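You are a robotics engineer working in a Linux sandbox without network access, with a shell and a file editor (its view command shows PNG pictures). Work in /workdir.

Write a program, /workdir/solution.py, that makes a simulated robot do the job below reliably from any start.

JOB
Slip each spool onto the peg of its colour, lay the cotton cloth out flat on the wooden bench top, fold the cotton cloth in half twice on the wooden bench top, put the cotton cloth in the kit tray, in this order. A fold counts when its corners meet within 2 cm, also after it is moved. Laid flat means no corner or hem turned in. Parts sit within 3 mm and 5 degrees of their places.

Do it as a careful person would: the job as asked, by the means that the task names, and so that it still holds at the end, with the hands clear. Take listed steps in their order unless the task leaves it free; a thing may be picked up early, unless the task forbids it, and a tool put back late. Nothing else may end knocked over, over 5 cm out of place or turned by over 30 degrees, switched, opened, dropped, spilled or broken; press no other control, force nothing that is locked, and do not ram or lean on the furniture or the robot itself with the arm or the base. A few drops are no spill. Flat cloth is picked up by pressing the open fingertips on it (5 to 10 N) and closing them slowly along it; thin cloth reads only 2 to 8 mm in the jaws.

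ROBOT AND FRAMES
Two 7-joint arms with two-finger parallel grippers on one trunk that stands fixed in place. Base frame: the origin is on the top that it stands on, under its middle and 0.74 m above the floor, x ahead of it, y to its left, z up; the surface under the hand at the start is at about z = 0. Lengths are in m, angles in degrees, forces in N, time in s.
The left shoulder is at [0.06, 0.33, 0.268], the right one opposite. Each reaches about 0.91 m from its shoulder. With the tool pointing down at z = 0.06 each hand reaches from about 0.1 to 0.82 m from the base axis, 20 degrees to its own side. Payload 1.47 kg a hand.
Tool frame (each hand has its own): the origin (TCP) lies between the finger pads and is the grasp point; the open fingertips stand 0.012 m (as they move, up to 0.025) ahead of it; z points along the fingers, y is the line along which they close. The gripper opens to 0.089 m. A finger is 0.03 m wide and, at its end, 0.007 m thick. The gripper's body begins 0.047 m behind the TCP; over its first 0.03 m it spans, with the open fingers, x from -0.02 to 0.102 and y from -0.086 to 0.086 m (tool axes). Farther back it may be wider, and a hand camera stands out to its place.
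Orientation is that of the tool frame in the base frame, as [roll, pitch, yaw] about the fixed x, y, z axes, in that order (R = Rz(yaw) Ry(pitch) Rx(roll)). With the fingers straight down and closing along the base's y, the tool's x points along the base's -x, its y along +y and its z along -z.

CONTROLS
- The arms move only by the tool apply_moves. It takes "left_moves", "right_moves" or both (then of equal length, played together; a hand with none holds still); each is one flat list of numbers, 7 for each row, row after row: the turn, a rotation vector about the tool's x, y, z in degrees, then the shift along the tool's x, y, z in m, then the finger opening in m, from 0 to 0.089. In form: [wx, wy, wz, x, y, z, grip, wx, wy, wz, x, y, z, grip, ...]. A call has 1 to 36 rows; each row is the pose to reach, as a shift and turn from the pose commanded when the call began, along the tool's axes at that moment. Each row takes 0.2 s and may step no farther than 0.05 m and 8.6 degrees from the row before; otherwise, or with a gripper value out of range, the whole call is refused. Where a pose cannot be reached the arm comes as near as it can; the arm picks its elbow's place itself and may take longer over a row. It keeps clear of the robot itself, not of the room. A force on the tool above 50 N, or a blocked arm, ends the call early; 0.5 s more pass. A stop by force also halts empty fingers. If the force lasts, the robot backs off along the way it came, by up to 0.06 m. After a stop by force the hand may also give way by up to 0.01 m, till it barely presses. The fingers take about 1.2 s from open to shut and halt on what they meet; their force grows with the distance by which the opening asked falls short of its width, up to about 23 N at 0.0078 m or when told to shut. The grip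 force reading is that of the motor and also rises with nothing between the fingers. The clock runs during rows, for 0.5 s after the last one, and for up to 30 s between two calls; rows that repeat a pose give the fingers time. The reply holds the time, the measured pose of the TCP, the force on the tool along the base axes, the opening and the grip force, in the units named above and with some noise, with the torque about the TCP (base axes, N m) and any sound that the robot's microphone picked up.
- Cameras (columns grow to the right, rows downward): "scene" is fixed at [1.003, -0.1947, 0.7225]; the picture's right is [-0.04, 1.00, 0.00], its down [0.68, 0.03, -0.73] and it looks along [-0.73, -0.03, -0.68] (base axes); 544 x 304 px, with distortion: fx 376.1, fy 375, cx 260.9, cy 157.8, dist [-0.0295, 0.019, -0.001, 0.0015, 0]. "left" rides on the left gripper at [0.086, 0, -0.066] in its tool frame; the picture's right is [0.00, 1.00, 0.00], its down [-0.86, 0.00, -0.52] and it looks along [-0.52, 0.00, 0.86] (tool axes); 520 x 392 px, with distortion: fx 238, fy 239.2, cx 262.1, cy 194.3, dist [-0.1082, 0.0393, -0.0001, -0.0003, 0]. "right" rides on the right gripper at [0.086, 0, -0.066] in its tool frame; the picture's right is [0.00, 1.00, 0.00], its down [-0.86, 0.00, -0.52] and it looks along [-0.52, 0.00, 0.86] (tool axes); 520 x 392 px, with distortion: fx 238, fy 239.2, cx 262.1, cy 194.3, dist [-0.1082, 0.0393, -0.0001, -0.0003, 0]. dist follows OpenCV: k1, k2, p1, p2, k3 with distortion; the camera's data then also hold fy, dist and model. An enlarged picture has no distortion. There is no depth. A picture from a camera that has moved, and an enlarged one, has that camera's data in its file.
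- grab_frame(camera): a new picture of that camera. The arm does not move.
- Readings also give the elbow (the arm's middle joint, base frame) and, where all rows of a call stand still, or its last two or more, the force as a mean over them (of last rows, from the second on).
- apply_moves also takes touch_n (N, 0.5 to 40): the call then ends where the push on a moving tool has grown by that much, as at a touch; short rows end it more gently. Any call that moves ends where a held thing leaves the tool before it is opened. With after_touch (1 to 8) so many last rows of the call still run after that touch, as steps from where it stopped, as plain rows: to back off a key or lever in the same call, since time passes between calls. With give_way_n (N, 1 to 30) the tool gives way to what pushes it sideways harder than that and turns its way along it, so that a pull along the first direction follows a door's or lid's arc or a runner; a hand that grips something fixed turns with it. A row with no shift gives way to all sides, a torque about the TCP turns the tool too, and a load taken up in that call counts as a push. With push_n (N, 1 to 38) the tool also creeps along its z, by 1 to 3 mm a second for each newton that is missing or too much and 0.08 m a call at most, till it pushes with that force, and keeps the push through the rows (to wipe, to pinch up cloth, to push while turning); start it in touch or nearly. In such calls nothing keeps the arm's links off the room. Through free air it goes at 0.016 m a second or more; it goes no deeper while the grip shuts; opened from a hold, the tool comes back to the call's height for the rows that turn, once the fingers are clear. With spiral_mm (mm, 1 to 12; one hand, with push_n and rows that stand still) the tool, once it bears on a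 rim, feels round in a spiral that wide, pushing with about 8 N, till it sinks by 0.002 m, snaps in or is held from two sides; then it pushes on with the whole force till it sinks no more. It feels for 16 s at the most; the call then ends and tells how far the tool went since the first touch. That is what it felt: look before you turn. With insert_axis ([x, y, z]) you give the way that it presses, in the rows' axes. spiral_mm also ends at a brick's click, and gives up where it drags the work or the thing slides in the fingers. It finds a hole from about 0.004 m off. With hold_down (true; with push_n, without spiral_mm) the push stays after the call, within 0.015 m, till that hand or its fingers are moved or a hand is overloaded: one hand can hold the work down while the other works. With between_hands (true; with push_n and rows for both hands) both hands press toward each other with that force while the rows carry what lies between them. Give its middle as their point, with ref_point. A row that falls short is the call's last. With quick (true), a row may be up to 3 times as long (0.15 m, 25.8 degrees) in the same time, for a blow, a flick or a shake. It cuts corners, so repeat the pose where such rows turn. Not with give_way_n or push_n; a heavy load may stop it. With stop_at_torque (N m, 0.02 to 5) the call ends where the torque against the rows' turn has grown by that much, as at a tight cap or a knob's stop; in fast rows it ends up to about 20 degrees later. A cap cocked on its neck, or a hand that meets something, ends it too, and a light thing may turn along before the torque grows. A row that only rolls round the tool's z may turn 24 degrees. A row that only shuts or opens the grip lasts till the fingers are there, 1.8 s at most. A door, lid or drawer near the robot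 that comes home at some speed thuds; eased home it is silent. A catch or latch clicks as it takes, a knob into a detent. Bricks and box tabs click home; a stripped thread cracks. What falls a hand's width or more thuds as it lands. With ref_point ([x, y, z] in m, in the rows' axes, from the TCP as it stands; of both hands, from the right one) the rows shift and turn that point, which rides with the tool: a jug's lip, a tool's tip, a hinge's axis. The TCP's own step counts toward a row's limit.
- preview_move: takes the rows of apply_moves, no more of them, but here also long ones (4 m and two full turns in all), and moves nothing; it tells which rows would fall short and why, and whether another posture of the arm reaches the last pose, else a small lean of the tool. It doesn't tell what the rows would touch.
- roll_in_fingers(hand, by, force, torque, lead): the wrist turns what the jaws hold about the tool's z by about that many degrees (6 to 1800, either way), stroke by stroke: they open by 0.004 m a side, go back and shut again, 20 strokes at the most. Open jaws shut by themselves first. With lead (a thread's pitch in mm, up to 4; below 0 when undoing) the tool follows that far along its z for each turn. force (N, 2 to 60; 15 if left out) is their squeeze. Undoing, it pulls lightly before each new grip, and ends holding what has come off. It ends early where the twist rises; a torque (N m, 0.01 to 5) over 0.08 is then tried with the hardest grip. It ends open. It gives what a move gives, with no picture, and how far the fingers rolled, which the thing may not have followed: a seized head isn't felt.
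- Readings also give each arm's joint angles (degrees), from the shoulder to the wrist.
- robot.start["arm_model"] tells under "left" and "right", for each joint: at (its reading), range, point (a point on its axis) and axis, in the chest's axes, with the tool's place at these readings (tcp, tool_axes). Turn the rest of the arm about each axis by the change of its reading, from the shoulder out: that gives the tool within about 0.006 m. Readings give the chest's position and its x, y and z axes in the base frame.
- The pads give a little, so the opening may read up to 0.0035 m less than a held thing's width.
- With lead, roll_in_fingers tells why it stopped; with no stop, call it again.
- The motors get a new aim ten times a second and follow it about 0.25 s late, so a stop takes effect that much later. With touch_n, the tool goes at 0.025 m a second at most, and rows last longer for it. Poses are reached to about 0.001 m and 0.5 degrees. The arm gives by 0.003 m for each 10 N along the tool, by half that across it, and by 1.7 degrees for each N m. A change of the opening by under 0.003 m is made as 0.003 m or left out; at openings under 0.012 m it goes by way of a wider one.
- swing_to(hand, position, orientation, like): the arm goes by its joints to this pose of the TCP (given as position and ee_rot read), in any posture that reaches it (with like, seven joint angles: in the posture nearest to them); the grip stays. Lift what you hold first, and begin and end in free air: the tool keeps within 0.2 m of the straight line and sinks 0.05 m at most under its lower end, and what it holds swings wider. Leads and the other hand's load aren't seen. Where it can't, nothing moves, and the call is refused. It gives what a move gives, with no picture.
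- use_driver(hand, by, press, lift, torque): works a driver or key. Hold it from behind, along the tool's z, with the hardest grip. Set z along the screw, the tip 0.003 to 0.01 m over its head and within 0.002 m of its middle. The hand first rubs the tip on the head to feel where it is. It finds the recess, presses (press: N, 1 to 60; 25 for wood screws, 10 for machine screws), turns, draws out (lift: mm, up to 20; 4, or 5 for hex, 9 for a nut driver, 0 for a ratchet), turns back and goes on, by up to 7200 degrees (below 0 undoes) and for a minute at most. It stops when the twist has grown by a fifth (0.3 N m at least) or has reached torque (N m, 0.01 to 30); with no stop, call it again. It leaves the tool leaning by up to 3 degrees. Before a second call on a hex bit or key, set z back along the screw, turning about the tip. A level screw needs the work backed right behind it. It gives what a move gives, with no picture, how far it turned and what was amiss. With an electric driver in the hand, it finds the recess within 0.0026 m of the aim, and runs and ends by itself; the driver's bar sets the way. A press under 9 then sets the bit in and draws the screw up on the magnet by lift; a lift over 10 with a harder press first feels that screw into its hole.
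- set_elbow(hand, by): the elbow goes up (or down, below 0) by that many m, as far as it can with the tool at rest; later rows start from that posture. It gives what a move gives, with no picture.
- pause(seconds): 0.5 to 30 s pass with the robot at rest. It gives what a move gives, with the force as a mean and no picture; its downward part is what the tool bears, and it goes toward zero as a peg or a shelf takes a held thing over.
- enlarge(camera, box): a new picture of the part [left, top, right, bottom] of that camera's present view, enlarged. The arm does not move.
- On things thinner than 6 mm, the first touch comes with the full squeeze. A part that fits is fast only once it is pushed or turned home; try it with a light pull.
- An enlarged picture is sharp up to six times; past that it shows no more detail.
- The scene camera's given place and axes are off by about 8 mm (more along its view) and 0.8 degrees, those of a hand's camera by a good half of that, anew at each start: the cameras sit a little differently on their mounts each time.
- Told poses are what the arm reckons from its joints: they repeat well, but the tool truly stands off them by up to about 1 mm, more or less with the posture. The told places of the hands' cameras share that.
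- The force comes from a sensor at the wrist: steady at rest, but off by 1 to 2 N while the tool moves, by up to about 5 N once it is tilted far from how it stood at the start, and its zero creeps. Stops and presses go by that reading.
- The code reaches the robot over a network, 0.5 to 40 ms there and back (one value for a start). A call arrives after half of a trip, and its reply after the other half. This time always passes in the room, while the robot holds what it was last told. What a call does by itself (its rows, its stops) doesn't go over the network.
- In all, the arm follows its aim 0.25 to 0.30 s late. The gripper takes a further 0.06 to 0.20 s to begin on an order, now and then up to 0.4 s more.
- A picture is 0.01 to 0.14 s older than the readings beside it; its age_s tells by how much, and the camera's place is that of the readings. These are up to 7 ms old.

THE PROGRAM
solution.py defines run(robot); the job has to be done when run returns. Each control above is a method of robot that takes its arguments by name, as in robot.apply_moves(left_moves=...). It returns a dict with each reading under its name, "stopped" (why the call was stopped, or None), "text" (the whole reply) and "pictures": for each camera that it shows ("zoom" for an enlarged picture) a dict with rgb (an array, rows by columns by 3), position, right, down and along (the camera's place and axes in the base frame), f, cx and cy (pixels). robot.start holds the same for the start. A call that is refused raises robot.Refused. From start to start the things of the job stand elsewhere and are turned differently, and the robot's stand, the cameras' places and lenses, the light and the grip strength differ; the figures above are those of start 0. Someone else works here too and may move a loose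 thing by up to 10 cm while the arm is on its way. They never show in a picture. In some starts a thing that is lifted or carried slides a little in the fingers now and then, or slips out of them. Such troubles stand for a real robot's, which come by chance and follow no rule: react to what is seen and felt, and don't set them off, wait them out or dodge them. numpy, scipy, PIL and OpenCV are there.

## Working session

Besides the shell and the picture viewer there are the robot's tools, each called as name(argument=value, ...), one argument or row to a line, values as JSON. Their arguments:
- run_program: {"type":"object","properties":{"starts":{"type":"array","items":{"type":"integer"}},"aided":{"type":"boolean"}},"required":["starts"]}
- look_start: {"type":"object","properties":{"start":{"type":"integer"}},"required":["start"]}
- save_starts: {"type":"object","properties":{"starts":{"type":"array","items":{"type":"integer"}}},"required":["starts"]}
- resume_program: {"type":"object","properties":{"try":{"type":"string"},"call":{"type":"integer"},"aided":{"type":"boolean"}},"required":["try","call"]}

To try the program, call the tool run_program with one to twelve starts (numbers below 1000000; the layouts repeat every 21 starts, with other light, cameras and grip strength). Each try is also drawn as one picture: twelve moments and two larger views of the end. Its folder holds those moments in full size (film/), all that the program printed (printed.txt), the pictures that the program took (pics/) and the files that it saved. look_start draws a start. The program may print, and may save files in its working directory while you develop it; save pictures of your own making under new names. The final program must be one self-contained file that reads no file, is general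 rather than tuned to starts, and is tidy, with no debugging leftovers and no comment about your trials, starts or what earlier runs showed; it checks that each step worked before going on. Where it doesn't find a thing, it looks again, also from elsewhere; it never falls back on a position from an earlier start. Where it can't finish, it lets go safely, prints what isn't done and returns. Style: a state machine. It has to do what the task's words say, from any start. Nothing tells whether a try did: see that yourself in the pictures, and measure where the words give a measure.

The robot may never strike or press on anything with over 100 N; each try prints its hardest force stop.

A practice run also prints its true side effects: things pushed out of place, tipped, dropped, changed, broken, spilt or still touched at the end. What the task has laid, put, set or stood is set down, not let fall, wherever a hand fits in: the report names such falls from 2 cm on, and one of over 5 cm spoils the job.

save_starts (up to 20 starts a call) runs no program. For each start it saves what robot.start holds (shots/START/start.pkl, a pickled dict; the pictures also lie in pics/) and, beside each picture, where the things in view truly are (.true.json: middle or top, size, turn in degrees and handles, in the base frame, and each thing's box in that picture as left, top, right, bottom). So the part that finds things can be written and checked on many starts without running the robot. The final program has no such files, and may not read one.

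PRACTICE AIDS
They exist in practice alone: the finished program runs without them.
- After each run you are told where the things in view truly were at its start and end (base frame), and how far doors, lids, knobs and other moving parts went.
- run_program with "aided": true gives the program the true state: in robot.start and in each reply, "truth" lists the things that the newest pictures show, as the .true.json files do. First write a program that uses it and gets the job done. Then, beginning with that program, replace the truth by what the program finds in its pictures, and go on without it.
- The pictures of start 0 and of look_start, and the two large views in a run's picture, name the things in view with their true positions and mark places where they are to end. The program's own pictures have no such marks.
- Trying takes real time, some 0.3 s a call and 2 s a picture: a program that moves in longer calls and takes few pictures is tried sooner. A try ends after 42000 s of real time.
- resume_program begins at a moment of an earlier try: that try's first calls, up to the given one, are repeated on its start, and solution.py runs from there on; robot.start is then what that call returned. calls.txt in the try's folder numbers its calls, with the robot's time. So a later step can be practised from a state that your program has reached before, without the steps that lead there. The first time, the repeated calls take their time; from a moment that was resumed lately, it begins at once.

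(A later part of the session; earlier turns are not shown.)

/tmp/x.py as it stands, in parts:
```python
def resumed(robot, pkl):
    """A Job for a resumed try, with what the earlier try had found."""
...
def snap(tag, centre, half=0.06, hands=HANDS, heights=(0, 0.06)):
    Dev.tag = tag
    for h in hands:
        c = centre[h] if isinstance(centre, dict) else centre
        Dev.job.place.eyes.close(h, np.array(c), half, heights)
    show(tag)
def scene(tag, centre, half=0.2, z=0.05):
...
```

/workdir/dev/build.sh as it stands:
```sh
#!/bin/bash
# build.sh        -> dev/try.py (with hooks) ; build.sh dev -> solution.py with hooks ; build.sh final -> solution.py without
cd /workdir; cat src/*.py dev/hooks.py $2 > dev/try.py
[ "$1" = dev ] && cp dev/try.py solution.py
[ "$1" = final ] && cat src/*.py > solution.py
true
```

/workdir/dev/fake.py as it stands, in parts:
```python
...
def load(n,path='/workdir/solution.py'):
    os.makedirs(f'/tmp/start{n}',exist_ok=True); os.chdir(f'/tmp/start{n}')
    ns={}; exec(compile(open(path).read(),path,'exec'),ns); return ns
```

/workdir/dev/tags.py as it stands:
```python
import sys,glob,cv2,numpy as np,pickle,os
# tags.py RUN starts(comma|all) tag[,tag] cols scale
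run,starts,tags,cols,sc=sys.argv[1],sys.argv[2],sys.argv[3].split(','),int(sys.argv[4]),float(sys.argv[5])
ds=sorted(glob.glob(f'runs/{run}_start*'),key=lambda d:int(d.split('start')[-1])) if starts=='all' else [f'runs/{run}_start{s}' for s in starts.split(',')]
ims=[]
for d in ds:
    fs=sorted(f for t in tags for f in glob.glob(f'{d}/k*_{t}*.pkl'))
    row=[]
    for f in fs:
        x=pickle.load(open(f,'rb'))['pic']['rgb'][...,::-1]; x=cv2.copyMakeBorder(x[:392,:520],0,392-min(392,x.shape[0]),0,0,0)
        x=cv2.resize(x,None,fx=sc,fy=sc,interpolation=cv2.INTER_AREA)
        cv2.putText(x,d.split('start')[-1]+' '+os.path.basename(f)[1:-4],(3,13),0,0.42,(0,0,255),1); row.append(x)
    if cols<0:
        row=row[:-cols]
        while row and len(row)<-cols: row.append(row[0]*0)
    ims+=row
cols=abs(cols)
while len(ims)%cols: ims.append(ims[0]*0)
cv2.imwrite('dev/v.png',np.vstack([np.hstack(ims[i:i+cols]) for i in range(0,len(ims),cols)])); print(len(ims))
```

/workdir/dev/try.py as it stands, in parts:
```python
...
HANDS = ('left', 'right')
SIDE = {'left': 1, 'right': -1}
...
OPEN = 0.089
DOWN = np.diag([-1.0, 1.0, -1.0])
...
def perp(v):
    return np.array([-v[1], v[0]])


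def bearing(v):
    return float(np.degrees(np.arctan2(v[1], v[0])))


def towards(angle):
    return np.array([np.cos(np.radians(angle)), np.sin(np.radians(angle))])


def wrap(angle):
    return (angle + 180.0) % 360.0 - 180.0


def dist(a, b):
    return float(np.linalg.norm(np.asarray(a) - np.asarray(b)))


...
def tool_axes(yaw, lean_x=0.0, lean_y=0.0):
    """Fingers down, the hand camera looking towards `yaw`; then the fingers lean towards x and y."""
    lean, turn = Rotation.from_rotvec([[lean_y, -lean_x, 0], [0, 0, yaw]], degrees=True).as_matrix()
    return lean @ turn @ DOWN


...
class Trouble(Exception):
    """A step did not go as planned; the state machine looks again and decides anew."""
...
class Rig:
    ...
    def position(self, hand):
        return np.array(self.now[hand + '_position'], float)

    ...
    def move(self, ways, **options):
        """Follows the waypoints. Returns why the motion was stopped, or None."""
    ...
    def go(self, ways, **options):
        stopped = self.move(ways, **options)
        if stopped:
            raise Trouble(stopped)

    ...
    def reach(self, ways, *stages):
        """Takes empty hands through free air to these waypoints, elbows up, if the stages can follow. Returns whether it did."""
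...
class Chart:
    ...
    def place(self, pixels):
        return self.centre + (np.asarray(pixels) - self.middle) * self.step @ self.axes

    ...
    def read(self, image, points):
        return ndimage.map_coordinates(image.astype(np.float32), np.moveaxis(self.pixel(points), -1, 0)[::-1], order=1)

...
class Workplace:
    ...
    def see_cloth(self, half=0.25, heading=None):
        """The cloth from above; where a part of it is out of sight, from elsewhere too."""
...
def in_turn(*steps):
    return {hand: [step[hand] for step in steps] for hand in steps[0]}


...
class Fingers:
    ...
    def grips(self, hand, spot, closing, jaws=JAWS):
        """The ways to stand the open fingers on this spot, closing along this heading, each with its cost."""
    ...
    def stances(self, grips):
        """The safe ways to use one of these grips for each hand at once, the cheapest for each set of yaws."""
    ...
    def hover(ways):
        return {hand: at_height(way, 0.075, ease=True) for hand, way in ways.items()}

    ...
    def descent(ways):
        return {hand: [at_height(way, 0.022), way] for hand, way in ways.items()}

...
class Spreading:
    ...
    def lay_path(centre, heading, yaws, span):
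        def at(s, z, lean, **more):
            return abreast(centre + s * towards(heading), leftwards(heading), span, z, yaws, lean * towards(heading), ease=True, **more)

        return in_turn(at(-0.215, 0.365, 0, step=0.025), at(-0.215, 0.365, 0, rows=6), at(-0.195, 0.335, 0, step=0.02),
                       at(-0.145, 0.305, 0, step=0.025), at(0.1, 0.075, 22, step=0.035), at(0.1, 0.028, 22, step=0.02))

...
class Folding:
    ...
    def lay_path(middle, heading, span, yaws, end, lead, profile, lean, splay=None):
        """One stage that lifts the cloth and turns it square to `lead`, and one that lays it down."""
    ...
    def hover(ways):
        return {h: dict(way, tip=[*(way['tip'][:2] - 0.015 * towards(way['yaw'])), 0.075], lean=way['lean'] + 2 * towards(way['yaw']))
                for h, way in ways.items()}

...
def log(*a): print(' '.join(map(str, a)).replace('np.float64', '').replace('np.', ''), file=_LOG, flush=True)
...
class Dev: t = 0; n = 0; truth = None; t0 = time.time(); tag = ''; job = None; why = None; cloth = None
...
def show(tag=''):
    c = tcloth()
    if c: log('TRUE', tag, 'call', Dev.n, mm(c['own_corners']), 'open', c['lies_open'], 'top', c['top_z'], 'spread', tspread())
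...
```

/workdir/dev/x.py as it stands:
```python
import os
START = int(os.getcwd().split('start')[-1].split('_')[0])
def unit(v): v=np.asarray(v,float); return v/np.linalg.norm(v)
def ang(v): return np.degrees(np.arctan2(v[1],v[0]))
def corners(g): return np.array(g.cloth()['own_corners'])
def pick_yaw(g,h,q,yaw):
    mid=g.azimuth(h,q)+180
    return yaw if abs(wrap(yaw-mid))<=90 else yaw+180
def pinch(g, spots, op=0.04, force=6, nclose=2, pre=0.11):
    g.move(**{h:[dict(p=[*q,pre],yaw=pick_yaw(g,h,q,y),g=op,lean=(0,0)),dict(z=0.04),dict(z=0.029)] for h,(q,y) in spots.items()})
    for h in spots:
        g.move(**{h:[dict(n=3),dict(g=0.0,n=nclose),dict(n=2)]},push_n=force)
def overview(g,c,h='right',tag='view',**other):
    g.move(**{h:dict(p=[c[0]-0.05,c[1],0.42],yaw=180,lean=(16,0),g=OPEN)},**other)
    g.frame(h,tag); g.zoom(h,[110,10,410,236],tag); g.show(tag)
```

```bash
cd /workdir; cat dev/resume.py; cat dev/hooks.py; cat dev/dry.py
```

```text
def resumed(robot, pkl):
    """A Job for a resumed try, with what the earlier try had found."""
    d = pickle.load(open(pkl, 'rb')); s0 = pickle.load(open(f'/workdir/shots/{START}/start.pkl', 'rb')) if START < 40 else None
    for k in ('arm_model', 'chest position'):
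        if k not in robot.start: robot.start[k] = s0[k]
    if 'left_position' not in robot.start: robot.start.update(d['r'])
    job = Dev.job = Job(robot); place = job.place
    line = [l for l in open(os.path.dirname(pkl) + '/log.txt') if l.startswith('SURVEY')][0].split()
    place.front, job.rig.right_edge = int(line[2]) / 1000, int(line[4]) / 1000
    import glob
    for h in HANDS:
        x = pickle.load(open(sorted(glob.glob(os.path.dirname(pkl) + f'/k*_{h}.pkl'))[-1], 'rb'))
        place.eyes.fix[h], place.eyes.wood[h] = x['fix'], x['wood']
        place.eyes.wide(h)
    line = [l for l in open(os.path.dirname(pkl) + '/log.txt') if l.startswith('SPOOLS')][-1]
    pegs = np.array(eval(line.split('pegs')[1])) / 1000
    centre = np.array(eval([l for l in open(os.path.dirname(pkl) + '/log.txt') if l.startswith('SURVEY')][0].split('tray')[1].split('cloth')[0])) / 1000
    place.tray = Tray(pegs, list(COLOURS), centre - pegs.mean(0))
    job.rig.things = np.vstack([Rig.POLE, place.tray.balls()])
    return job
def snap(tag, centre, half=0.06, hands=HANDS, heights=(0, 0.06)):
    Dev.tag = tag
    for h in hands:
        c = centre[h] if isinstance(centre, dict) else centre
        Dev.job.place.eyes.close(h, np.array(c), half, heights)
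    show(tag)
def scene(tag, centre, half=0.2, z=0.05):
    rig = Dev.job.rig; p = pickle.load(open(f'/workdir/shots/{START % 21}/start.pkl', 'rb'))['pictures']['scene']
    q = View(p, np.eye(3), np.ones(3)).project([[*centre, z]])[0]; w = half * 376 / 0.9
    box = [int(np.clip(q[0] - w, 0, 544 - 2 * w)), int(np.clip(q[1] - w * 0.56, 0, 304 - 1.12 * w))]; box += [int(box[0] + 2 * w), int(box[1] + 1.12 * w)]
    if type(rig.robot).__name__ == 'Fake': return
    pic = rig.call('enlarge', camera='scene', box=box)['pictures']['zoom']
    pickle.dump(dict(pic=pic, cam='scene', truth=Dev.truth, r={}), open(f'k{Dev.n:03d}_{tag}_scene.pkl', 'wb')); show(tag)


# ---- development hooks (not part of the final program)
import os, pickle, time, traceback
START = int(os.getcwd().split('start')[-1].split('_')[0])
_LOG = open('log.txt', 'w')
def log(*a): print(' '.join(map(str, a)).replace('np.float64', '').replace('np.', ''), file=_LOG, flush=True)
def print(*a, **k):
    import builtins
    builtins.print(*a, **(k or dict(file=_LOG, flush=True)))
def mm(x): return np.round(np.asarray(x, float) * 1000).astype(int).tolist()
class Dev: t = 0; n = 0; truth = None; t0 = time.time(); tag = ''; job = None; why = None; cloth = None
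def tcloth(): return Dev.cloth
def tspread():
    c = np.array(Dev.cloth['own_corners']); d = sorted(dist(a, b) for i, a in enumerate(c) for b in c[:i]); return mm([d[1], d[-1]])
def show(tag=''):
    c = tcloth()
    if c: log('TRUE', tag, 'call', Dev.n, mm(c['own_corners']), 'open', c['lies_open'], 'top', c['top_z'], 'spread', tspread())
_call = Rig.call
def _logged(self, control, **kw):
    r = _call(self, control, **kw)
    Dev.n += 1
    if r.get('truth'):
        Dev.truth = r['truth']; Dev.cloth = next((t for t in Dev.truth if 'cloth' in t['name'] and 'own_corners' in t), Dev.cloth)
    if 'left_position' in r and not r.get('pictures'):
        opt = ' '.join(f'{k}={v}' for k, v in kw.items() if k not in ('left_moves', 'right_moves', 'like', 'position', 'orientation', 'hand', 'insert_axis'))
        Dev.t = r['time_s']
        for h in HANDS:
            if h + '_moves' in kw or kw.get('hand') == h:
                log(f"  [{Dev.n}] t={r['time_s']} {h[0]}{' swing' * (control == 'swing_to')} p={self.position(h).round(4).tolist()} o={[round(x) for x in self.pose(h)[3:6]]} F={r[h+'_force']} w={self.width(h)} gf={self.squeeze(h)} j={[round(x) for x in self.joints(h)]} {opt} {'STOP '+r['stopped'][:110] if r['stopped'] else ''}")
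        if 'spiral_mm' in kw: log('   TEXT', r.get('text', '')[-300:].replace('\n', ' '))
    return r
Rig.call = _logged
_view = Eyes._view
def _view2(self, hand, picture):
    v = _view(self, hand, picture)
    if type(self.rig.robot).__name__ != 'Fake' or os.environ.get('KEEP'):
        pickle.dump(dict(pic=picture, cam=hand, truth=Dev.truth, wood=v.wood, fix=self.fix[hand], r={k: x for k, x in self.rig.now.items() if k not in ('pictures', 'truth', 'text', 'arm_model')}), open(f"k{Dev.n:03d}_{Dev.tag}_{hand}.pkl", 'wb'))
    return v
Eyes._view = _view2
_inv, _gap = Arm.inverse, Rig.gap
def _inv2(self, q, position, rot, **k):
    r = _inv(self, q, position, rot, **k)
    if r is None: Dev.why = ('IK', self.hand, np.round(position, 3).tolist(), np.round(rot[:, 2], 2).tolist(), np.round(q).tolist())
    return r
def _gap2(self, balls):
    v = _gap(self, balls)
    if v < 0:
        R = Arm.RADII; D = np.linalg.norm(balls['left'][:, None] - balls['right'], axis=2) - R[:, None] - R
        Dev.why = ('gap', round(v, 3), 'arms', round(D.min(), 3), [int(i) for i in np.unravel_index(D.argmin(), D.shape)], 'wall', [round((b[:, 0] - R).min() - Rig.REAR_LIMIT, 3) for b in balls.values()], [b[-1].round(2).tolist() for b in balls.values()])
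    return v
Arm.inverse, Rig.gap = _inv2, _gap2
def _state(name):
    f = getattr(Job, name)
    def g(self):
        Dev.job = self; Dev.tag = name + (str(self.folds) if name == 'inspect' else ''); c0 = time.process_time()
        log('STATE', name, 't', Dev.t, 'real', round(time.time() - Dev.t0))
        if name in globals().get('STOP_AT', ()) or time.time() - Dev.t0 > globals().get('MAX_REAL', 5400): return None
        try:
            r = f(self)
        except Trouble as e:
            log('TROUBLE', e, [f'{x.name}:{x.lineno}' for x in traceback.extract_tb(e.__traceback__)[1:]], Dev.why); show('trouble'); raise
        except Exception:
            log('CRASH', traceback.format_exc()); raise
        if name == 'survey':
            p = self.place; log('SURVEY', 'front', mm(p.front), 'right', mm(self.rig.right_edge), 'tray', mm(p.tray.centre), 'cloth', mm(p.cloth_at), {h: (mm(x[:3]), np.degrees(x[3:]).round(2).tolist()) for h, x in p.eyes.fix.items()})
        if name == 'mount_spools': log('SPOOLS', [(mm(t['centre']), t['tilt']) for t in Dev.truth or [] if 'spool' in t['name']], 'filled', self.place.tray.filled, 'pegs', mm(list(self.place.tray.pegs.values())))
        if name == 'inspect':
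            c = self.cloth; fr = c.frame()
            log('SEEN', Dev.tag, 'area', round(c.area / SIZE ** 2, 3), 'cut', int(c.cut.sum()), fr and ('corners', mm(fr[0]), 'sides', mm(np.linalg.norm(fr[0] - np.roll(fr[0], 1, 0), axis=1)), 'gaps', mm(fr[1])), '->', r); show(Dev.tag)
        if time.process_time() - c0 > 5: log('  cpu', round(time.process_time() - c0))
        return r
    setattr(Job, name, g)
for _n in Job.LIMITS: _state(_n)
def _trace(cls, name, say):
    f = getattr(cls, name)
    def g(self, *a, **k):
        try: r = f(self, *a, **k)
        except Trouble: log(name.upper(), 'failed', say(self, None, *a, **k)); raise
        log(name.upper(), say(self, r, *a, **k)); return r
    setattr(cls, name, g)
_w = lambda s: [(s.rig.width(h), s.rig.squeeze(h)) for h in HANDS]
_trace(Fingers, 'pinch', lambda s, r, ways, d: ({h: (mm(w['tip'][:2]), round(w['yaw']), np.round(w['lean']).tolist()) for h, w in ways.items()}, _w(s)))
_trace(Spreading, 'lay_by', lambda s, r, a, b: (r, mm(a.place), round(a.clean, 2), mm(b.place), round(b.clean, 2), r and (mm(s.place.cloth_at), round(bearing(s.lead)))))
_trace(Spreading, 'draw', lambda s, r, c, f, t: (r, mm(c.place), round(c.clean, 2), mm(t)))
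_trace(Spreading, 'smooth', lambda s, r, c: r)
_trace(Folding, 'first', lambda s, r, *a: (mm(s.place.cloth_at), s.lead is not None and round(bearing(s.lead)), s.crest and round(s.crest * 1000, 1)))
_trace(Folding, 'gather', lambda s, r, ways: ({h: np.round(np.array(w['tip'][:2]) * 1000, 1).tolist() for h, w in ways.items()}, _w(s)))
_trace(Folding, 'second', lambda s, r, *a: (mm(s.place.cloth_at), s.lead is not None and round(bearing(s.lead)), s.closed_corner is not None and round(bearing(s.closed_corner))))
_trace(Stowing, 'stow', lambda s, r, *a: (r is not None and round(bearing(r)), mm(s.place.tray.bay), round(bearing(s.place.tray.along))))
_trace(Spools, 'slip_on', lambda s, r, peg, tilt: (r, np.round(peg * 1000, 1).tolist(), tilt, round(s.height(), 4)))
import os; os.environ['OMP_NUM_THREADS']=os.environ['OPENBLAS_NUM_THREADS']='1'
import sys,time; sys.path.insert(0,'/workdir/dev')
from fake import *
cv2.setNumThreads(1)
n=int(sys.argv[1]); ns=load(n,'/workdir/dev/try.py'); f=Fake(n,ns); t=time.time(); ns['run'](f); L=open('log.txt').read().splitlines()
short={'survey':'V','mount_spools':'M','inspect':'.','spread':'S','smooth':'s','fold_once':'1','fold_twice':'2','stow':'T','finish':'F'}
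print(n,''.join(short[l.split()[1]] if l.startswith('STATE') else '!' if l.startswith('TROUBLE') else 'd' if l.startswith('DRAW (True') else '' for l in L),'sim',f.r['time_s'],'cpu',round(time.time()-t),L[-1],*[l[:330] for l in L if l.startswith('TROUBLE')][:1])
```

```bash
cd /workdir; cat > dev/e23.py <<'EOF'


def attitude(rot):
    lean = unit(rot[:2, 2]) * np.degrees(np.arccos(np.clip(-rot[2, 2], -1, 1)))
    return dict(yaw=bearing((DOWN @ tool_axes(0, *lean).T @ rot @ DOWN)[:, 0]), lean=lean)
def traced(q, heading, sign=-1, tilt=50, lam=10, out=18, skew=20, roll=175, back=30, beta=25, h=0.07, width=0.178, length=0.355, d=0.024, u0=0.054, ur=0.014, splay=25):
    s = towards(heading); a = sign * perp(s)
    def at(u, v, z): return [*(q + u * s + v * a), z]
    def crease(u, v, z, turned=0.0, lam=lam, out=out, grip=0.0, **more):
        return dict(tip=at(u, v, z), yaw=heading + 180 - sign * (skew + turned * (roll - skew)), lean=lam * a - out * s, grip=grip, **more)
    def blade(u, v, z, grip, tilt=tilt, beta=0, **more):
        rot = Rotation.from_rotvec([*(beta * perp(a)), 0], degrees=True).as_matrix() @ tool_axes(bearing(-a), *(tilt * s))
        low = -np.sign(rot[2, 1]) * rot[:, 1] * grip / 2
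        return dict(tip=np.add(at(u, v, z), [*-low[:2], 0]), grip=grip, **attitude(rot), **more)
    def pair(l, r): return dict(left=l, right=r)
    v0, v1 = 0.02, width - 0.019
    up = crease(u0 + 0.022, v0 + 0.022, h, step=0.015); vin = v0 + 0.022 + 0.005
    along = towards(heading - sign * skew * 0.5)
    S = dict(offer={'right': dict(tip=at(ur + 0.004, v0 + 0.008, 0.022), yaw=heading - sign * skew * 0.5, lean=splay * along, step=0.015)},
             start={'left': crease(u0 + 0.025, v0 + 0.008, 0.085, lam=0, grip=0.05)},
             down={'left': [crease(u0 + 0.004, v0 + 0.008 - 0.04 * np.sin(np.radians(skew * 0.5)), 0.02, lam=0, grip=0.045, step=0.015)]},
             take={'left': [dict(rows=2), dict(grip=0.0)]},
             give={'right': [dict(grip=0.028, rows=3), dict(by=[*(-0.035 * along), 0.03], rows=2), dict(by=[*(-0.05 * along), 0.06])]},
             ready={'right': blade(-0.07, vin + 0.05, 0.04, OPEN, beta=beta)},
             lift=in_turn(pair(up, blade(-0.03, vin + 0.01, 0.01, OPEN, beta=beta))),
             enter={'right': [blade(-0.01, vin, 0.002, OPEN, beta=beta, step=0.012), blade(d + 0.018, vin, 0.002, OPEN, beta=beta, step=0.012)]},
             plough1=in_turn(pair(crease(u0 + 0.015, v0 + 0.012, 0.055), blade(d + 0.012, vin + 0.045, 0.002, OPEN, step=0.01))),
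             plough2=in_turn(pair(crease(u0 + 0.003, v0 + 0.002, 0.028), blade(d + 0.002, v1 - 0.03, 0.003, 0.06, step=0.008)), pair(crease(u0 + 0.003, v0 + 0.002, 0.028), blade(d, v1, 0.003, 0.04, step=0.008))),
             close={'right': [dict(rows=2), dict(grip=0.0)]})
    over = []
    for k in np.linspace(0, 1, 9):
        z = np.interp(abs(k - 0.5), [0, 0.125, 0.5], [0.125, 0.115, 0.02 if k < 0.5 else 0.008])
        over.append(pair(crease(u0 + 0.004 + (length - 2 * u0 - 0.007) * k, v0 + 0.005, max(0.8 * z, 0.008), np.clip((k - 0.1) / 0.8, 0, 1), out=out * (1 - k), step=0.02),
                         blade(d + 0.004 + (length - 2 * d - 0.007) * k, v1, z, 0.0, tilt - (tilt + back) * k + 1e-3, step=0.02)))
    S['over1'], S['over2'] = in_turn(*over[:5]), in_turn(*over[5:])
    S['off'] = in_turn(pair(dict(grip=0.02, rows=2), dict(grip=0.018)), pair(dict(by=[*(-0.035 * a), 0.008], rows=3), dict(by=[*(0.035 * s), 0.012])), pair(dict(z=0.11, ease=True), dict(z=0.11, lean=-10 * s)))
    return S, at
def fold1(job, corners, q, heading, sign=-1):
    rig, fingers, F = job.rig, job.fingers, job.folding
    s = towards(heading); a = sign * perp(s); lead = bearing(-a)
    middles = (corners + np.roll(corners, 1, axis=0)) / 2
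    right, left = sorted(max((middles[::2], middles[1::2]), key=lambda e: abs(e[0][1] - e[1][1])), key=lambda e: e[1])
    across, middle, span = unit(left - right), (left + right) / 2, dist(left, right) - 0.028
    hd = bearing(across); end = q + 0.1775 * s + 0.02 * a
    for ways in fingers.stances({h: fingers.grips(h, middle + SIDE[h] * across * span / 2, hd + 90, 0.045) for h in HANDS}):
        yaws = {h: ways[h]['yaw'] - hd for h in HANDS}
        carry, lay = F.lay_path(middle, hd, span - 0.003, yaws, end, lead, F.FIRST, 0)
        off = {'left': [dict(grip=0.02), dict(by=[*(-0.035 * a), 0.008], rows=3), dict(z=0.12, ease=True)]}
        if rig.reach(fingers.hover(ways), fingers.descent(ways), carry, lay, off): break
    else: raise Trouble('no fold 1')
    fingers.pinch(ways, {h: -0.004 * SIDE[h] * across for h in HANDS})
    rig.go(carry); rig.go(lay); rig.move(off)
def run(robot):
    pkl = '/workdir/runs/027_start29/k136_inspect0_right.pkl'; fake = type(robot).__name__ == 'Fake'
    if fake:
        d = pickle.load(open(pkl, 'rb')); robot.r.update(d['r']); robot.start.update(d['r'])
    job = resumed(robot, pkl); rig = job.rig
    q, heading = np.array([0.34, -0.30]), 110
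    try:
        fold1(job, np.array([[193, 121], [191, -233], [548, -240], [546, 110]]) / 1000, q, heading)
        S, at = traced(q, heading)
        rig.go(S['offer'])
        for u0, out, skew in itertools.product((0.054, 0.06, 0.066), (18, 24, 12), (20, 30)):
            S, at = traced(q, heading, out=out, u0=u0, skew=skew)
            if rig.reach(S['start'], S['down'], S['take'], S['give']): break
            log('NO', u0, out, skew, Dev.why)
        else: raise Trouble('no hand-over')
        log('PLAN', u0, out, skew)
        names = list(S)
        for name, stage in list(S.items())[1:]:
            if name == 'ready':
                if not rig.reach(stage, *[S[n] for n in names[names.index(name) + 1:]]): raise Trouble('no tracing')
            elif name != 'start':
                rig.go(stage) if name not in ('close', 'off', 'take', 'give') else rig.move(stage)
            if name not in ('off', 'ready', 'give'):
                hands = ['left'] if name in ('start', 'down', 'take') else ['right'] if name in ('lift', 'plough1', 'close') else HANDS
                snap(name, {h: rig.position(h)[:2] for h in HANDS}, 0.08, hands, heights=(0, 0.07) if 'over1' != name else (0.03, 0.14))
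                if name in ('take', 'enter', 'over1', 'over2'): scene(name, rig.position('right')[:2], 0.2)
        Dev.tag = 'done'; job.place.cloth_at = np.array(at(0.265, 0.09, 0)[:2])
        if not fake: job.place.see_cloth(0.17, heading); show('done')
    except Trouble as e:
        log('TROUBLE', e, [f'{x.name}:{x.lineno}' for x in traceback.extract_tb(e.__traceback__)[1:]], Dev.why)
EOF
cat dev/resume.py dev/e23.py > /tmp/x.py; dev/build.sh dev /tmp/x.py; python3 dev/dry.py 29; cut -c1-220 /tmp/start29/log.txt | grep -v TRUE | tail -45
```

```text
29  sim 291.0 cpu 6   [41] t=291.0 r p=[0.3611, 0.107, 0.11] o=[-160, 3, -9] F=[-0.5, -0.3, 0.0] w=0.018 gf=0 j=[41, 25, 20, 105, -19, 60, 50]  
  [3] t=239.6 l swing p=[0.3695, 0.1015, 0.16] o=[90, 0, 0] F=[-0.2, 0.0, 0.0] w=0.0888 gf=0.0 j=[36, -11, 0, 141, 0, 50, -54]  
  [4] t=243.1 r swing p=[0.3695, -0.2225, 0.16] o=[-90, 0, 0] F=[-0.5, -0.3, 0.0] w=0.0888 gf=0.0 j=[19, -23, 0, 151, 0, 52, -71]  
  [5] t=244.0 l p=[0.3695, 0.1015, 0.0987] o=[90, 0, 0] F=[-0.2, 0.0, 0.0] w=0.045 gf=0 j=[36, -4, 0, 145, 0, 39, -54]  
  [5] t=244.0 r p=[0.3695, -0.2225, 0.0987] o=[-90, 0, 0] F=[-0.5, -0.3, 0.0] w=0.045 gf=0 j=[19, -14, 0, 156, 0, 39, -71]  
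  [6] t=245.1 l p=[0.3695, 0.1015, 0.0317] o=[90, 0, 0] F=[-0.2, 0.0, 0.0] w=0.045 gf=0 j=[36, 7, 0, 147, 0, 26, -54]  
  [6] t=245.1 r p=[0.3695, -0.2225, 0.0317] o=[-90, 0, 0] F=[-0.5, -0.3, 0.0] w=0.045 gf=0 j=[19, -2, 0, 158, 0, 23, -71]  
  [7] t=246.8 l p=[0.3695, 0.1015, 0.0317] o=[90, 0, 0] F=[-0.2, 0.0, 0.0] w=0.004 gf=22 j=[36, 7, 0, 147, 0, 26, -54] push_n=7 
  [7] t=246.8 r p=[0.3695, -0.2225, 0.0317] o=[-90, 0, 0] F=[-0.5, -0.3, 0.0] w=0.004 gf=22 j=[19, -2, 0, 158, 0, 23, -71] push_n=7 
  [8] t=247.7 l p=[0.3695, 0.1015, 0.0457] o=[90, 0, 0] F=[-0.2, 0.0, 0.0] w=0.004 gf=22 j=[36, 5, 0, 147, 0, 29, -54]  
  [8] t=247.7 r p=[0.3695, -0.2225, 0.0457] o=[-90, 0, 0] F=[-0.5, -0.3, 0.0] w=0.004 gf=22 j=[19, -5, 0, 158, 0, 27, -71]  
PINCH ({'left': ([370, 101], 90, [0.0, 0.0]), 'right': ([370, -222], 270, [-0.0, -0.0])}, [(0.004, 22), (0.004, 22)])
  [9] t=251.2 l p=[0.464, 0.1048, 0.21] o=[110, 0, 0] F=[-0.2, 0.0, 0.0] w=0.004 gf=22 j=[32, 0, -2, 120, 0, 60, -41]  
  [9] t=251.2 r p=[0.5738, -0.1968, 0.21] o=[-70, 0, 0] F=[-0.5, -0.3, 0.0] w=0.004 gf=22 j=[19, 12, -5, 104, 1, 63, -96]  
  [10] t=255.9 l p=[0.2432, 0.0245, 0.028] o=[110, 0, 0] F=[-0.2, 0.0, 0.0] w=0.004 gf=22 j=[45, 4, 14, 153, -2, 24, -9]  
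  [10] t=255.9 r p=[0.353, -0.2772, 0.028] o=[-70, 0, 0] F=[-0.5, -0.3, 0.0] w=0.004 gf=22 j=[17, -6, -7, 164, -2, 22, -98]  
  [11] t=257.6 l p=[0.2103, 0.0125, 0.12] o=[110, 0, 0] F=[-0.2, 0.0, 0.0] w=0.02 gf=0 j=[48, -13, 17, 150, 6, 43, -10]  
  [12] t=262.7 r p=[0.3653, -0.2825, 0.0493] o=[120, -12, 22] F=[-0.5, -0.3, 0.0] w=0.004 gf=22 j=[8, 1, -11, 150, 29, 47, 34]  
NO 0.054 18 20 ('IK', 'left', [0.337, -0.21, 0.114], [0.11, -0.29, -0.95], [62.0, -15.0, 0.0, 125.0, 0.0, 65.0, -168.0])
  [13] t=263.4 l p=[0.2103, 0.0125, 0.16] o=[110, 0, 0] F=[-0.2, 0.0, 0.0] w=0.02 gf=0 j=[48, -18, 16, 147, 6, 51, -10]  
  [14] t=266.9 l swing p=[0.3369, -0.2095, 0.16] o=[-40, 6, -17] F=[-0.2, 0.0, 0.0] w=0.02 gf=0 j=[62, 19, 0, 110, 4, 33, -161]  
  [15] t=267.6 l p=[0.3369, -0.2095, 0.1148] o=[-40, 6, -17] F=[-0.2, 0.0, 0.0] w=0.05 gf=0 j=[62, 23, 0, 112, 5, 27, -162]  
PLAN 0.054 18 30
  [17] t=269.1 l p=[0.3342, -0.2326, 0.0501] o=[-40, 6, -17] F=[-0.2, 0.0, 0.0] w=0.045 gf=0 j=[63, 33, 0, 108, 5, 20, -160]  
  [19] t=270.2 l p=[0.3342, -0.2326, 0.0501] o=[-40, 6, -17] F=[-0.2, 0.0, 0.0] w=0.004 gf=22 j=[63, 33, 0, 108, 5, 20, -160]  
  [21] t=272.1 r p=[0.4141, -0.3521, 0.1393] o=[120, -12, 22] F=[-0.5, -0.3, 0.0] w=0.028 gf=0 j=[2, -1, -16, 134, 19, 67, 36]  
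  [22] t=274.6 r p=[0.4651, -0.3083, 0.0871] o=[-172, -35, 42] F=[-0.5, -0.3, 0.0] w=0.089 gf=0 j=[-8, 34, -7, 102, 32, 93, -37]  
  [23] t=275.9 l p=[0.347, -0.2086, 0.0972] o=[-40, 16, -13] F=[-0.2, 0.0, 0.0] w=0.004 gf=22 j=[75, 26, -12, 113, -7, 23, -149]  
  [23] t=275.9 r p=[0.4138, -0.2844, 0.0571] o=[-172, -35, 42] F=[-0.5, -0.3, 0.0] w=0.089 gf=0 j=[-6, 29, -7, 117, 33, 84, -40]  
  [25] t=277.8 r p=[0.3798, -0.2202, 0.0491] o=[-172, -35, 42] F=[-0.5, -0.3, 0.0] w=0.089 gf=0 j=[-1, 24, -4, 127, 38, 77, -39]  
  [28] t=279.1 l p=[0.34, -0.2186, 0.0822] o=[-40, 16, -13] F=[-0.2, 0.0, 0.0] w=0.004 gf=22 j=[76, 29, -12, 112, -7, 22, -148]  
  [28] t=279.1 r p=[0.4075, -0.2165, 0.0484] o=[-160, -17, 47] F=[-0.5, -0.3, 0.0] w=0.089 gf=0 j=[-4, 18, -1, 135, 50, 65, -63]  
  [30] t=281.8 l p=[0.3347, -0.2333, 0.0552] o=[-40, 16, -13] F=[-0.2, 0.0, 0.0] w=0.004 gf=22 j=[77, 34, -12, 109, -7, 20, -146]  
  [30] t=281.8 r p=[0.4832, -0.2284, 0.0385] o=[-160, -17, 47] F=[-0.5, -0.3, 0.0] w=0.04 gf=0 j=[-5, 30, -1, 118, 48, 69, -60]  
  [33] t=282.9 r p=[0.4832, -0.2284, 0.0385] o=[-160, -17, 47] F=[-0.5, -0.3, 0.0] w=0.004 gf=22 j=[-5, 30, -1, 118, 48, 69, -60]  
  [35] t=286.0 l p=[0.2973, -0.1221, 0.1266] o=[32, 12, -5] F=[-0.2, 0.0, 0.0] w=0.004 gf=22 j=[96, 11, -32, 127, -6, 34, -77]  
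  [35] t=286.0 r p=[0.43, -0.0824, 0.1502] o=[-160, -3, 9] F=[-0.5, -0.3, 0.0] w=0.004 gf=22 j=[21, 0, 9, 131, 13, 48, 1]  
  [38] t=288.9 l p=[0.2576, -0.0129, 0.0333] o=[105, 9, 3] F=[-0.2, 0.0, 0.0] w=0.004 gf=22 j=[105, 11, -41, 146, -7, 25, -4]  
  [38] t=288.9 r p=[0.373, 0.0741, 0.0322] o=[-160, 10, -28] F=[-0.5, -0.3, 0.0] w=0.004 gf=22 j=[51, 39, 13, 97, -32, 70, 60]  
  [41] t=291.0 l p=[0.2247, -0.0248, 0.11] o=[105, 9, 3] F=[-0.2, 0.0, 0.0] w=0.02 gf=0 j=[112, -5, -43, 143, -20, 43, 9]  
  [41] t=291.0 r p=[0.3611, 0.107, 0.11] o=[-160, 3, -9] F=[-0.5, -0.3, 0.0] w=0.018 gf=0 j=[41, 25, 20, 105, -19, 60, 50]  
```

```bash
cd /workdir; python3 - <<'EOF'
s=open('dev/e23.py').read()
s=s.replace("for ways in fingers.stances({h: fingers.grips(h, middle + SIDE[h] * across * span / 2, hd + 90, 0.045) for h in HANDS}):\n","for ways in fingers.stances({h: fingers.grips(h, middle + SIDE[h] * across * span / 2, hd + 90, 0.045) for h in HANDS}):\n        if abs(wrap(ways['right']['yaw'] - hd)) > 60: continue\n")
s=s.replace("0.085, lam=0, grip=0.05)","0.085, grip=0.05)").replace("0.02, lam=0, grip=0.045","0.02, grip=0.045")
s=s.replace("itertools.product((0.054, 0.06, 0.066), (18, 24, 12), (20, 30))","itertools.product((0.054, 0.06, 0.066), (18, 24, 12), (15, 20, 25, 30))")
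open('dev/e23.py','w').write(s)
EOF
cat dev/resume.py dev/e23.py > /tmp/x.py; dev/build.sh dev /tmp/x.py; python3 dev/dry.py 29; cut -c1-220 /tmp/start29/log.txt | grep -v TRUE | sed -n '11,32p'
```

```text
29  sim 291.0 cpu 5   [43] t=291.0 r p=[0.3611, 0.107, 0.11] o=[-160, 3, -9] F=[-0.5, -0.3, 0.0] w=0.018 gf=0 j=[35, 26, 27, 104, -22, 61, 52]  
PINCH ({'left': ([370, 101], 90, [0.0, 0.0]), 'right': ([370, -222], 90, [0.0, 0.0])}, [(0.004, 22), (0.004, 22)])
  [9] t=251.2 l p=[0.464, 0.1048, 0.21] o=[110, 0, 0] F=[-0.2, 0.0, 0.0] w=0.004 gf=22 j=[32, 0, -2, 120, 0, 60, -41]  
  [9] t=251.2 r p=[0.5738, -0.1968, 0.21] o=[110, 0, 0] F=[-0.5, -0.3, 0.0] w=0.004 gf=22 j=[19, 12, -5, 104, 1, 63, 84]  
  [10] t=255.9 l p=[0.2432, 0.0245, 0.028] o=[110, 0, 0] F=[-0.2, 0.0, 0.0] w=0.004 gf=22 j=[45, 4, 14, 153, -2, 24, -9]  
  [10] t=255.9 r p=[0.353, -0.2772, 0.028] o=[110, 0, 0] F=[-0.5, -0.3, 0.0] w=0.004 gf=22 j=[17, -6, -7, 164, -2, 22, 82]  
  [11] t=257.6 l p=[0.2103, 0.0125, 0.12] o=[110, 0, 0] F=[-0.2, 0.0, 0.0] w=0.02 gf=0 j=[48, -13, 17, 150, 6, 43, -10]  
  [12] t=258.9 r p=[0.3653, -0.2825, 0.0493] o=[120, -13, 22] F=[-0.5, -0.3, 0.0] w=0.004 gf=22 j=[18, 1, -20, 150, 29, 48, 34]  
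  [13] t=259.6 l p=[0.2103, 0.0125, 0.16] o=[110, 0, 0] F=[-0.2, 0.0, 0.0] w=0.02 gf=0 j=[48, -18, 16, 147, 6, 51, -10]  
  [14] t=263.1 l swing p=[0.3332, -0.2109, 0.16] o=[-55, 16, -13] F=[-0.2, 0.0, 0.0] w=0.02 gf=0 j=[65, 19, 0, 111, -16, 32, -158]  
  [15] t=263.8 l p=[0.3332, -0.2109, 0.1132] o=[-55, 16, -13] F=[-0.2, 0.0, 0.0] w=0.05 gf=0 j=[65, 23, -1, 113, -18, 26, -156]  
PLAN 0.054 18 15
  [17] t=265.3 l p=[0.3353, -0.2323, 0.0487] o=[-55, 16, -13] F=[-0.2, 0.0, 0.0] w=0.045 gf=0 j=[67, 34, -3, 108, -20, 20, -152]  
  [19] t=266.4 l p=[0.3353, -0.2323, 0.0487] o=[-55, 16, -13] F=[-0.2, 0.0, 0.0] w=0.004 gf=22 j=[67, 34, -3, 108, -20, 20, -152]  
  [21] t=268.3 r p=[0.4046, -0.3579, 0.1393] o=[120, -13, 22] F=[-0.5, -0.3, 0.0] w=0.028 gf=0 j=[12, -3, -27, 135, 18, 67, 35]  
  [22] t=269.0 r p=[0.4046, -0.3579, 0.16] o=[120, -13, 22] F=[-0.5, -0.3, 0.0] w=0.028 gf=0 j=[11, -5, -26, 134, 16, 70, 37]  
  [23] t=272.5 r swing p=[0.4651, -0.3083, 0.16] o=[-172, -35, 42] F=[-0.5, -0.3, 0.0] w=0.028 gf=0 j=[-15, 27, 0, 101, 29, 99, -31]  
  [24] t=273.4 r p=[0.4651, -0.3083, 0.0871] o=[-172, -35, 42] F=[-0.5, -0.3, 0.0] w=0.089 gf=0 j=[-14, 34, 0, 103, 29, 92, -35]  
  [25] t=274.7 l p=[0.347, -0.2086, 0.0975] o=[-55, 16, -13] F=[-0.2, 0.0, 0.0] w=0.004 gf=22 j=[64, 25, -1, 113, -18, 24, -157]  
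  [25] t=274.7 r p=[0.4138, -0.2844, 0.0571] o=[-172, -35, 42] F=[-0.5, -0.3, 0.0] w=0.089 gf=0 j=[-13, 29, 0, 117, 30, 83, -38]  
  [27] t=276.6 r p=[0.3798, -0.2202, 0.0491] o=[-172, -35, 42] F=[-0.5, -0.3, 0.0] w=0.089 gf=0 j=[-8, 24, 4, 127, 36, 75, -37]  
  [30] t=277.9 l p=[0.34, -0.2186, 0.0825] o=[-55, 16, -13] F=[-0.2, 0.0, 0.0] w=0.004 gf=22 j=[65, 28, -2, 111, -19, 23, -155]  
  [30] t=277.9 r p=[0.4075, -0.2165, 0.0484] o=[-160, -17, 47] F=[-0.5, -0.3, 0.0] w=0.089 gf=0 j=[-12, 19, 7, 135, 48, 63, -62]  
```

resume_program(
  try="027_start29",
  call=136,
  aided=true,
)

```text
start 29: the program ran to its end; ended at 312 s after 52 calls; force stops 0; side effects: none; picture: runs/030_start29/film.png
truly, at the start (base frame, m): twine spool middle [0.391, 0.236, 0.027], turned 159.0 degrees; twine spool middle [0.418, 0.333, 0.027], turned 159.0 degrees; twine spool middle [0.274, 0.293, 0.027], turned 159.0 degrees; twine spool middle [0.333, 0.377, 0.027], turned 159.0 degrees; cotton cloth middle [0.264, -0.358, 0.026], its own corners [[0.221, -0.457, 0.001], [0.3, -0.385, 0.001], [0.396, -0.385, 0.001], [0.187, -0.276, 0.001]], 27% lying open; wooden bench top top [0.217, 0.18, 0.0], turned 90.0 degrees; kit tray top [0.356, 0.313, 0.006], turned -22.0 degrees; kit tray middle [0.368, 0.342, 0.025], turned -22.0 degrees
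truly, at the end (base frame, m): twine spool middle [0.332, 0.492, 0.027], turned -155.0 degrees; twine spool middle [0.387, 0.469, 0.027], turned -179.0 degrees; twine spool middle [0.443, 0.448, 0.027], turned -176.0 degrees; twine spool middle [0.499, 0.425, 0.027], turned 162.0 degrees; cotton cloth middle [0.306, -0.032, 0.01], its own corners [[0.391, 0.065, 0.001], [0.384, -0.078, 0.021], [0.385, -0.042, 0.023], [0.395, 0.057, 0.001]], 22% lying open; wooden bench top top [0.217, 0.18, 0.0], turned 90.0 degrees; kit tray top [0.356, 0.312, 0.006], turned -22.0 degrees; kit tray middle [0.368, 0.341, 0.025], turned -22.0 degrees
```

```bash
cd /workdir; cat runs/030_start29/log.txt | cut -c1-230 | tail -n +10; python3 dev/tags.py 030 29 start,down,take,lift,enter,plough1,plough2,close,over1,over2,done 5 0.7
```

```text
  [8] t=247.1 r p=[0.3702, -0.2228, 0.037] o=[90, 0, 0] F=[-0.1, 0.0, -0.3] w=0.0019 gf=28.2 j=[17, -3, 2, 158, 0, 25, 109]  
PINCH ({'left': ([370, 101], 90, [0.0, 0.0]), 'right': ([370, -222], 90, [0.0, 0.0])}, [(0.0019, 28.0), (0.0019, 28.2)])
  [9] t=250.9 l p=[0.4639, 0.1043, 0.2101] o=[110, 0, 0] F=[-0.2, -0.4, 0.2] w=0.0019 gf=27.7 j=[28, 0, 1, 120, 0, 60, -41]  
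  [9] t=250.9 r p=[0.5733, -0.1972, 0.2107] o=[110, 0, 0] F=[-0.3, -0.1, -0.1] w=0.0019 gf=27.8 j=[15, 12, -1, 105, 0, 63, 85]  
  [10] t=255.7 l p=[0.2435, 0.0239, 0.0279] o=[110, 0, 0] F=[-0.1, 0.1, 0.5] w=0.0019 gf=28.1 j=[41, 4, 18, 152, -3, 24, -9]  
  [10] t=255.7 r p=[0.3538, -0.2788, 0.0274] o=[110, 0, 0] F=[-0.1, -0.1, 0.6] w=0.0019 gf=28.0 j=[12, -6, -2, 164, 0, 21, 80]  
  [11] t=257.9 l p=[0.2105, 0.0122, 0.1193] o=[110, 0, 0] F=[-0.1, 0.3, -0.1] w=0.02 gf=0.0 j=[45, -14, 20, 150, 7, 43, -11]  
  [12] t=259.3 r p=[0.3646, -0.2822, 0.0495] o=[120, -12, 22] F=[0.1, 0.1, -0.5] w=0.0019 gf=28.3 j=[11, 1, -14, 150, 29, 47, 34]  
  [13] t=260.1 l p=[0.2104, 0.0117, 0.1605] o=[110, 0, 0] F=[-0.1, -0.1, 0.0] w=0.02 gf=0.2 j=[48, -19, 17, 147, 7, 51, -11]  
  [14] t=263.8 l swing p=[0.3329, -0.2107, 0.1597] o=[-55, 16, -14] F=[0.1, 0.3, -0.4] w=0.02 gf=0.1 j=[63, 18, 2, 112, -17, 32, -157]  
  [15] t=265.1 l p=[0.333, -0.2109, 0.1137] o=[-55, 15, -13] F=[0.1, 0.3, -0.3] w=0.05 gf=0.0 j=[63, 23, 1, 113, -19, 26, -155]  
PLAN 0.054 18 15
TRUE start call 16 [[383, 88, 1], [496, -248, 1], [502, -255, 1], [389, 81, 1]] open 0.48 top 0.055 spread [9, 363]
  [17] t=267.3 l p=[0.3356, -0.2324, 0.0489] o=[-55, 16, -14] F=[0.0, 0.2, -0.2] w=0.044 gf=0.0 j=[67, 34, -2, 108, -21, 20, -151]  
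TRUE down call 18 [[383, 88, 1], [496, -248, 1], [502, -256, 1], [389, 80, 1]] open 0.48 top 0.054 spread [10, 364]
  [19] t=269.4 l p=[0.3332, -0.2338, 0.049] o=[-55, 15, -14] F=[-2.2, -1.4, -0.3] w=0.0019 gf=25.6 j=[66, 34, -2, 108, -21, 20, -152]  
TRUE take call 20 [[386, 72, 1], [481, -267, 1], [488, -275, 1], [391, 64, 1]] open 0.46 top 0.056 spread [11, 362]
TRUE take call 21 [[386, 72, 1], [481, -267, 1], [488, -275, 1], [391, 64, 1]] open 0.46 top 0.056 spread [11, 362]
  [22] t=272.4 r p=[0.4049, -0.3573, 0.1395] o=[120, -12, 21] F=[-0.2, 0.0, -0.6] w=0.0281 gf=0.0 j=[5, -3, -20, 136, 18, 66, 36]  
  [23] t=275.2 r p=[0.4643, -0.3078, 0.0867] o=[-171, -35, 42] F=[0.5, -0.3, -0.3] w=0.0888 gf=0.0 j=[-3, 35, -13, 102, 34, 95, -39]  
  [24] t=276.6 l p=[0.3463, -0.2087, 0.0973] o=[-55, 15, -13] F=[0.0, 0.1, -0.5] w=0.0019 gf=25.3 j=[62, 26, 1, 112, -20, 24, -156]  
  [24] t=276.6 r p=[0.4137, -0.2843, 0.0573] o=[-172, -34, 42] F=[0.3, -0.1, 0.1] w=0.0888 gf=0.0 j=[-1, 29, -12, 117, 35, 85, -42]  
TRUE lift call 25 [[386, 72, 1], [467, -273, 1], [473, -281, 1], [391, 64, 1]] open 0.42 top 0.104 spread [10, 364]
  [26] t=278.6 r p=[0.3794, -0.2203, 0.0486] o=[-171, -35, 42] F=[0.5, -0.2, 0.0] w=0.0888 gf=0.6 j=[4, 25, -8, 127, 40, 78, -40]  
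TRUE enter call 28 [[386, 72, 1], [458, -274, 2], [466, -281, 8], [391, 64, 1]] open 0.41 top 0.105 spread [12, 362]
TRUE enter call 29 [[386, 72, 1], [458, -274, 2], [466, -281, 8], [391, 64, 1]] open 0.41 top 0.105 spread [12, 362]
  [30] t=280.2 l p=[0.3402, -0.2187, 0.0829] o=[-55, 15, -13] F=[0.2, 0.3, -0.3] w=0.0019 gf=25.5 j=[63, 28, 0, 111, -20, 23, -154]  
  [30] t=280.2 r p=[0.4081, -0.217, 0.0491] o=[-160, -17, 47] F=[0.2, 0.0, 0.1] w=0.0888 gf=0.2 j=[1, 18, -6, 134, 51, 66, -64]  
TRUE plough1 call 31 [[386, 72, 1], [477, -263, 3], [493, -258, 21], [391, 64, 1]] open 0.42 top 0.09 spread [25, 347]
  [32] t=283.1 l p=[0.3344, -0.2329, 0.0551] o=[-55, 16, -14] F=[0.0, 0.3, -0.3] w=0.0019 gf=25.3 j=[66, 33, -1, 108, -22, 21, -150]  
  [32] t=283.1 r p=[0.4834, -0.2274, 0.0385] o=[-160, -17, 47] F=[0.2, 0.0, 0.2] w=0.04 gf=0.1 j=[-1, 30, -6, 118, 50, 71, -61]  
TRUE plough2 call 34 [[386, 71, 1], [477, -260, 25], [482, -277, 23], [391, 63, 1]] open 0.45 top 0.062 spread [18, 362]
  [35] t=285.0 r p=[0.4832, -0.2276, 0.0385] o=[-160, -17, 47] F=[0.1, -0.4, -0.3] w=0.0 gf=22.7 j=[-1, 30, -6, 118, 50, 71, -61]  
TRUE close call 36 [[386, 71, 1], [487, -263, 1], [488, -277, 1], [391, 63, 1]] open 0.46 top 0.062 spread [14, 363]
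  [37] t=288.9 l p=[0.2981, -0.1221, 0.1271] o=[25, 12, -5] F=[0.5, -0.4, 0.0] w=0.0019 gf=25.6 j=[76, 10, -11, 126, -12, 35, -81]  
  [37] t=288.9 r p=[0.4302, -0.0831, 0.1501] o=[-160, -3, 9] F=[-0.3, -0.1, -0.2] w=0.0 gf=22.6 j=[26, 0, 3, 131, 13, 48, 1]  
TRUE over1 call 39 [[390, 66, 1], [338, -225, 4], [380, -201, 1], [394, 57, 1]] open 0.3 top 0.13 spread [48, 296]
TRUE over1 call 40 [[390, 66, 1], [338, -225, 4], [380, -201, 1], [394, 57, 1]] open 0.3 top 0.13 spread [48, 296]
  [41] t=293.2 l p=[0.2584, -0.0133, 0.0339] o=[105, 10, 3] F=[0.2, -0.6, 2.0] w=0.0019 gf=25.9 j=[125, 16, -58, 146, 10, 25, -16]  
  [41] t=293.2 r p=[0.3733, 0.0743, 0.0323] o=[-160, 10, -28] F=[-0.2, 0.0, -0.1] w=0.0 gf=22.8 j=[55, 38, 7, 97, -29, 69, 58]  
TRUE over2 call 43 [[391, 65, 1], [383, -74, 19], [387, -39, 24], [395, 57, 1]] open 0.21 top 0.039 spread [36, 140]
TRUE over2 call 44 [[391, 65, 1], [383, -74, 19], [387, -39, 24], [395, 57, 1]] open 0.21 top 0.039 spread [36, 140]
  [45] t=301.4 l p=[0.2249, -0.0245, 0.1092] o=[105, 10, 3] F=[-0.6, -0.1, -0.4] w=0.02 gf=0.0 j=[165, 35, -96, 142, 34, 47, -31]  
  [45] t=301.4 r p=[0.3614, 0.1072, 0.1107] o=[-160, 4, -9] F=[-0.2, -0.3, -0.3] w=0.0181 gf=0.1 j=[46, 24, 14, 105, -16, 59, 48]  
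  [46] t=302.5 r p=[0.3604, 0.1068, 0.1591] o=[-160, 3, -9] F=[-0.7, 0.4, -0.7] w=0.0181 gf=0.2 j=[46, 20, 14, 102, -14, 65, 46]  
  [47] t=303.5 l p=[0.2417, -0.0616, 0.1605] o=[105, 9, 3] F=[-0.4, 0.0, 0.0] w=0.02 gf=0.0 j=[160, 35, -97, 131, 30, 56, -30]  
  [48] t=305.1 r swing p=[0.5189, -0.3317, 0.2804] o=[180, 0, 0] F=[-0.3, -0.3, -0.4] w=0.0181 gf=0.0 j=[9, -4, -9, 112, 0, 72, 0]  
  [49] t=309.1 l swing p=[0.478, 0.3668, 0.2698] o=[-175, 0, 0] F=[-0.4, 0.0, 0.1] w=0.02 gf=0.1 j=[-5, -11, 0, 122, 0, 69, 0]  
  [50] t=310.8 r swing p=[0.304, -0.0306, 0.2881] o=[-160, 10, 4] F=[0.3, -0.1, -0.5] w=0.0181 gf=0.0 j=[55, -25, -1, 134, -8, 63, 37]  
  [51] t=312.1 l p=[0.4784, 0.3669, 0.2708] o=[-175, 0, 0] F=[-0.4, 0.1, 0.1] w=0.0888 gf=0.1 j=[-5, -11, 0, 122, 0, 69, 0]  
  [51] t=312.1 r p=[0.3053, -0.0313, 0.2883] o=[-160, 10, 4] F=[-0.3, -0.1, -0.3] w=0.0888 gf=0.0 j=[55, -25, -1, 134, -7, 62, 37]  
TRUE done call 52 [[391, 65, 1], [384, -78, 21], [385, -42, 23], [395, 57, 1]] open 0.22 top 0.039 spread [36, 145]
20
```

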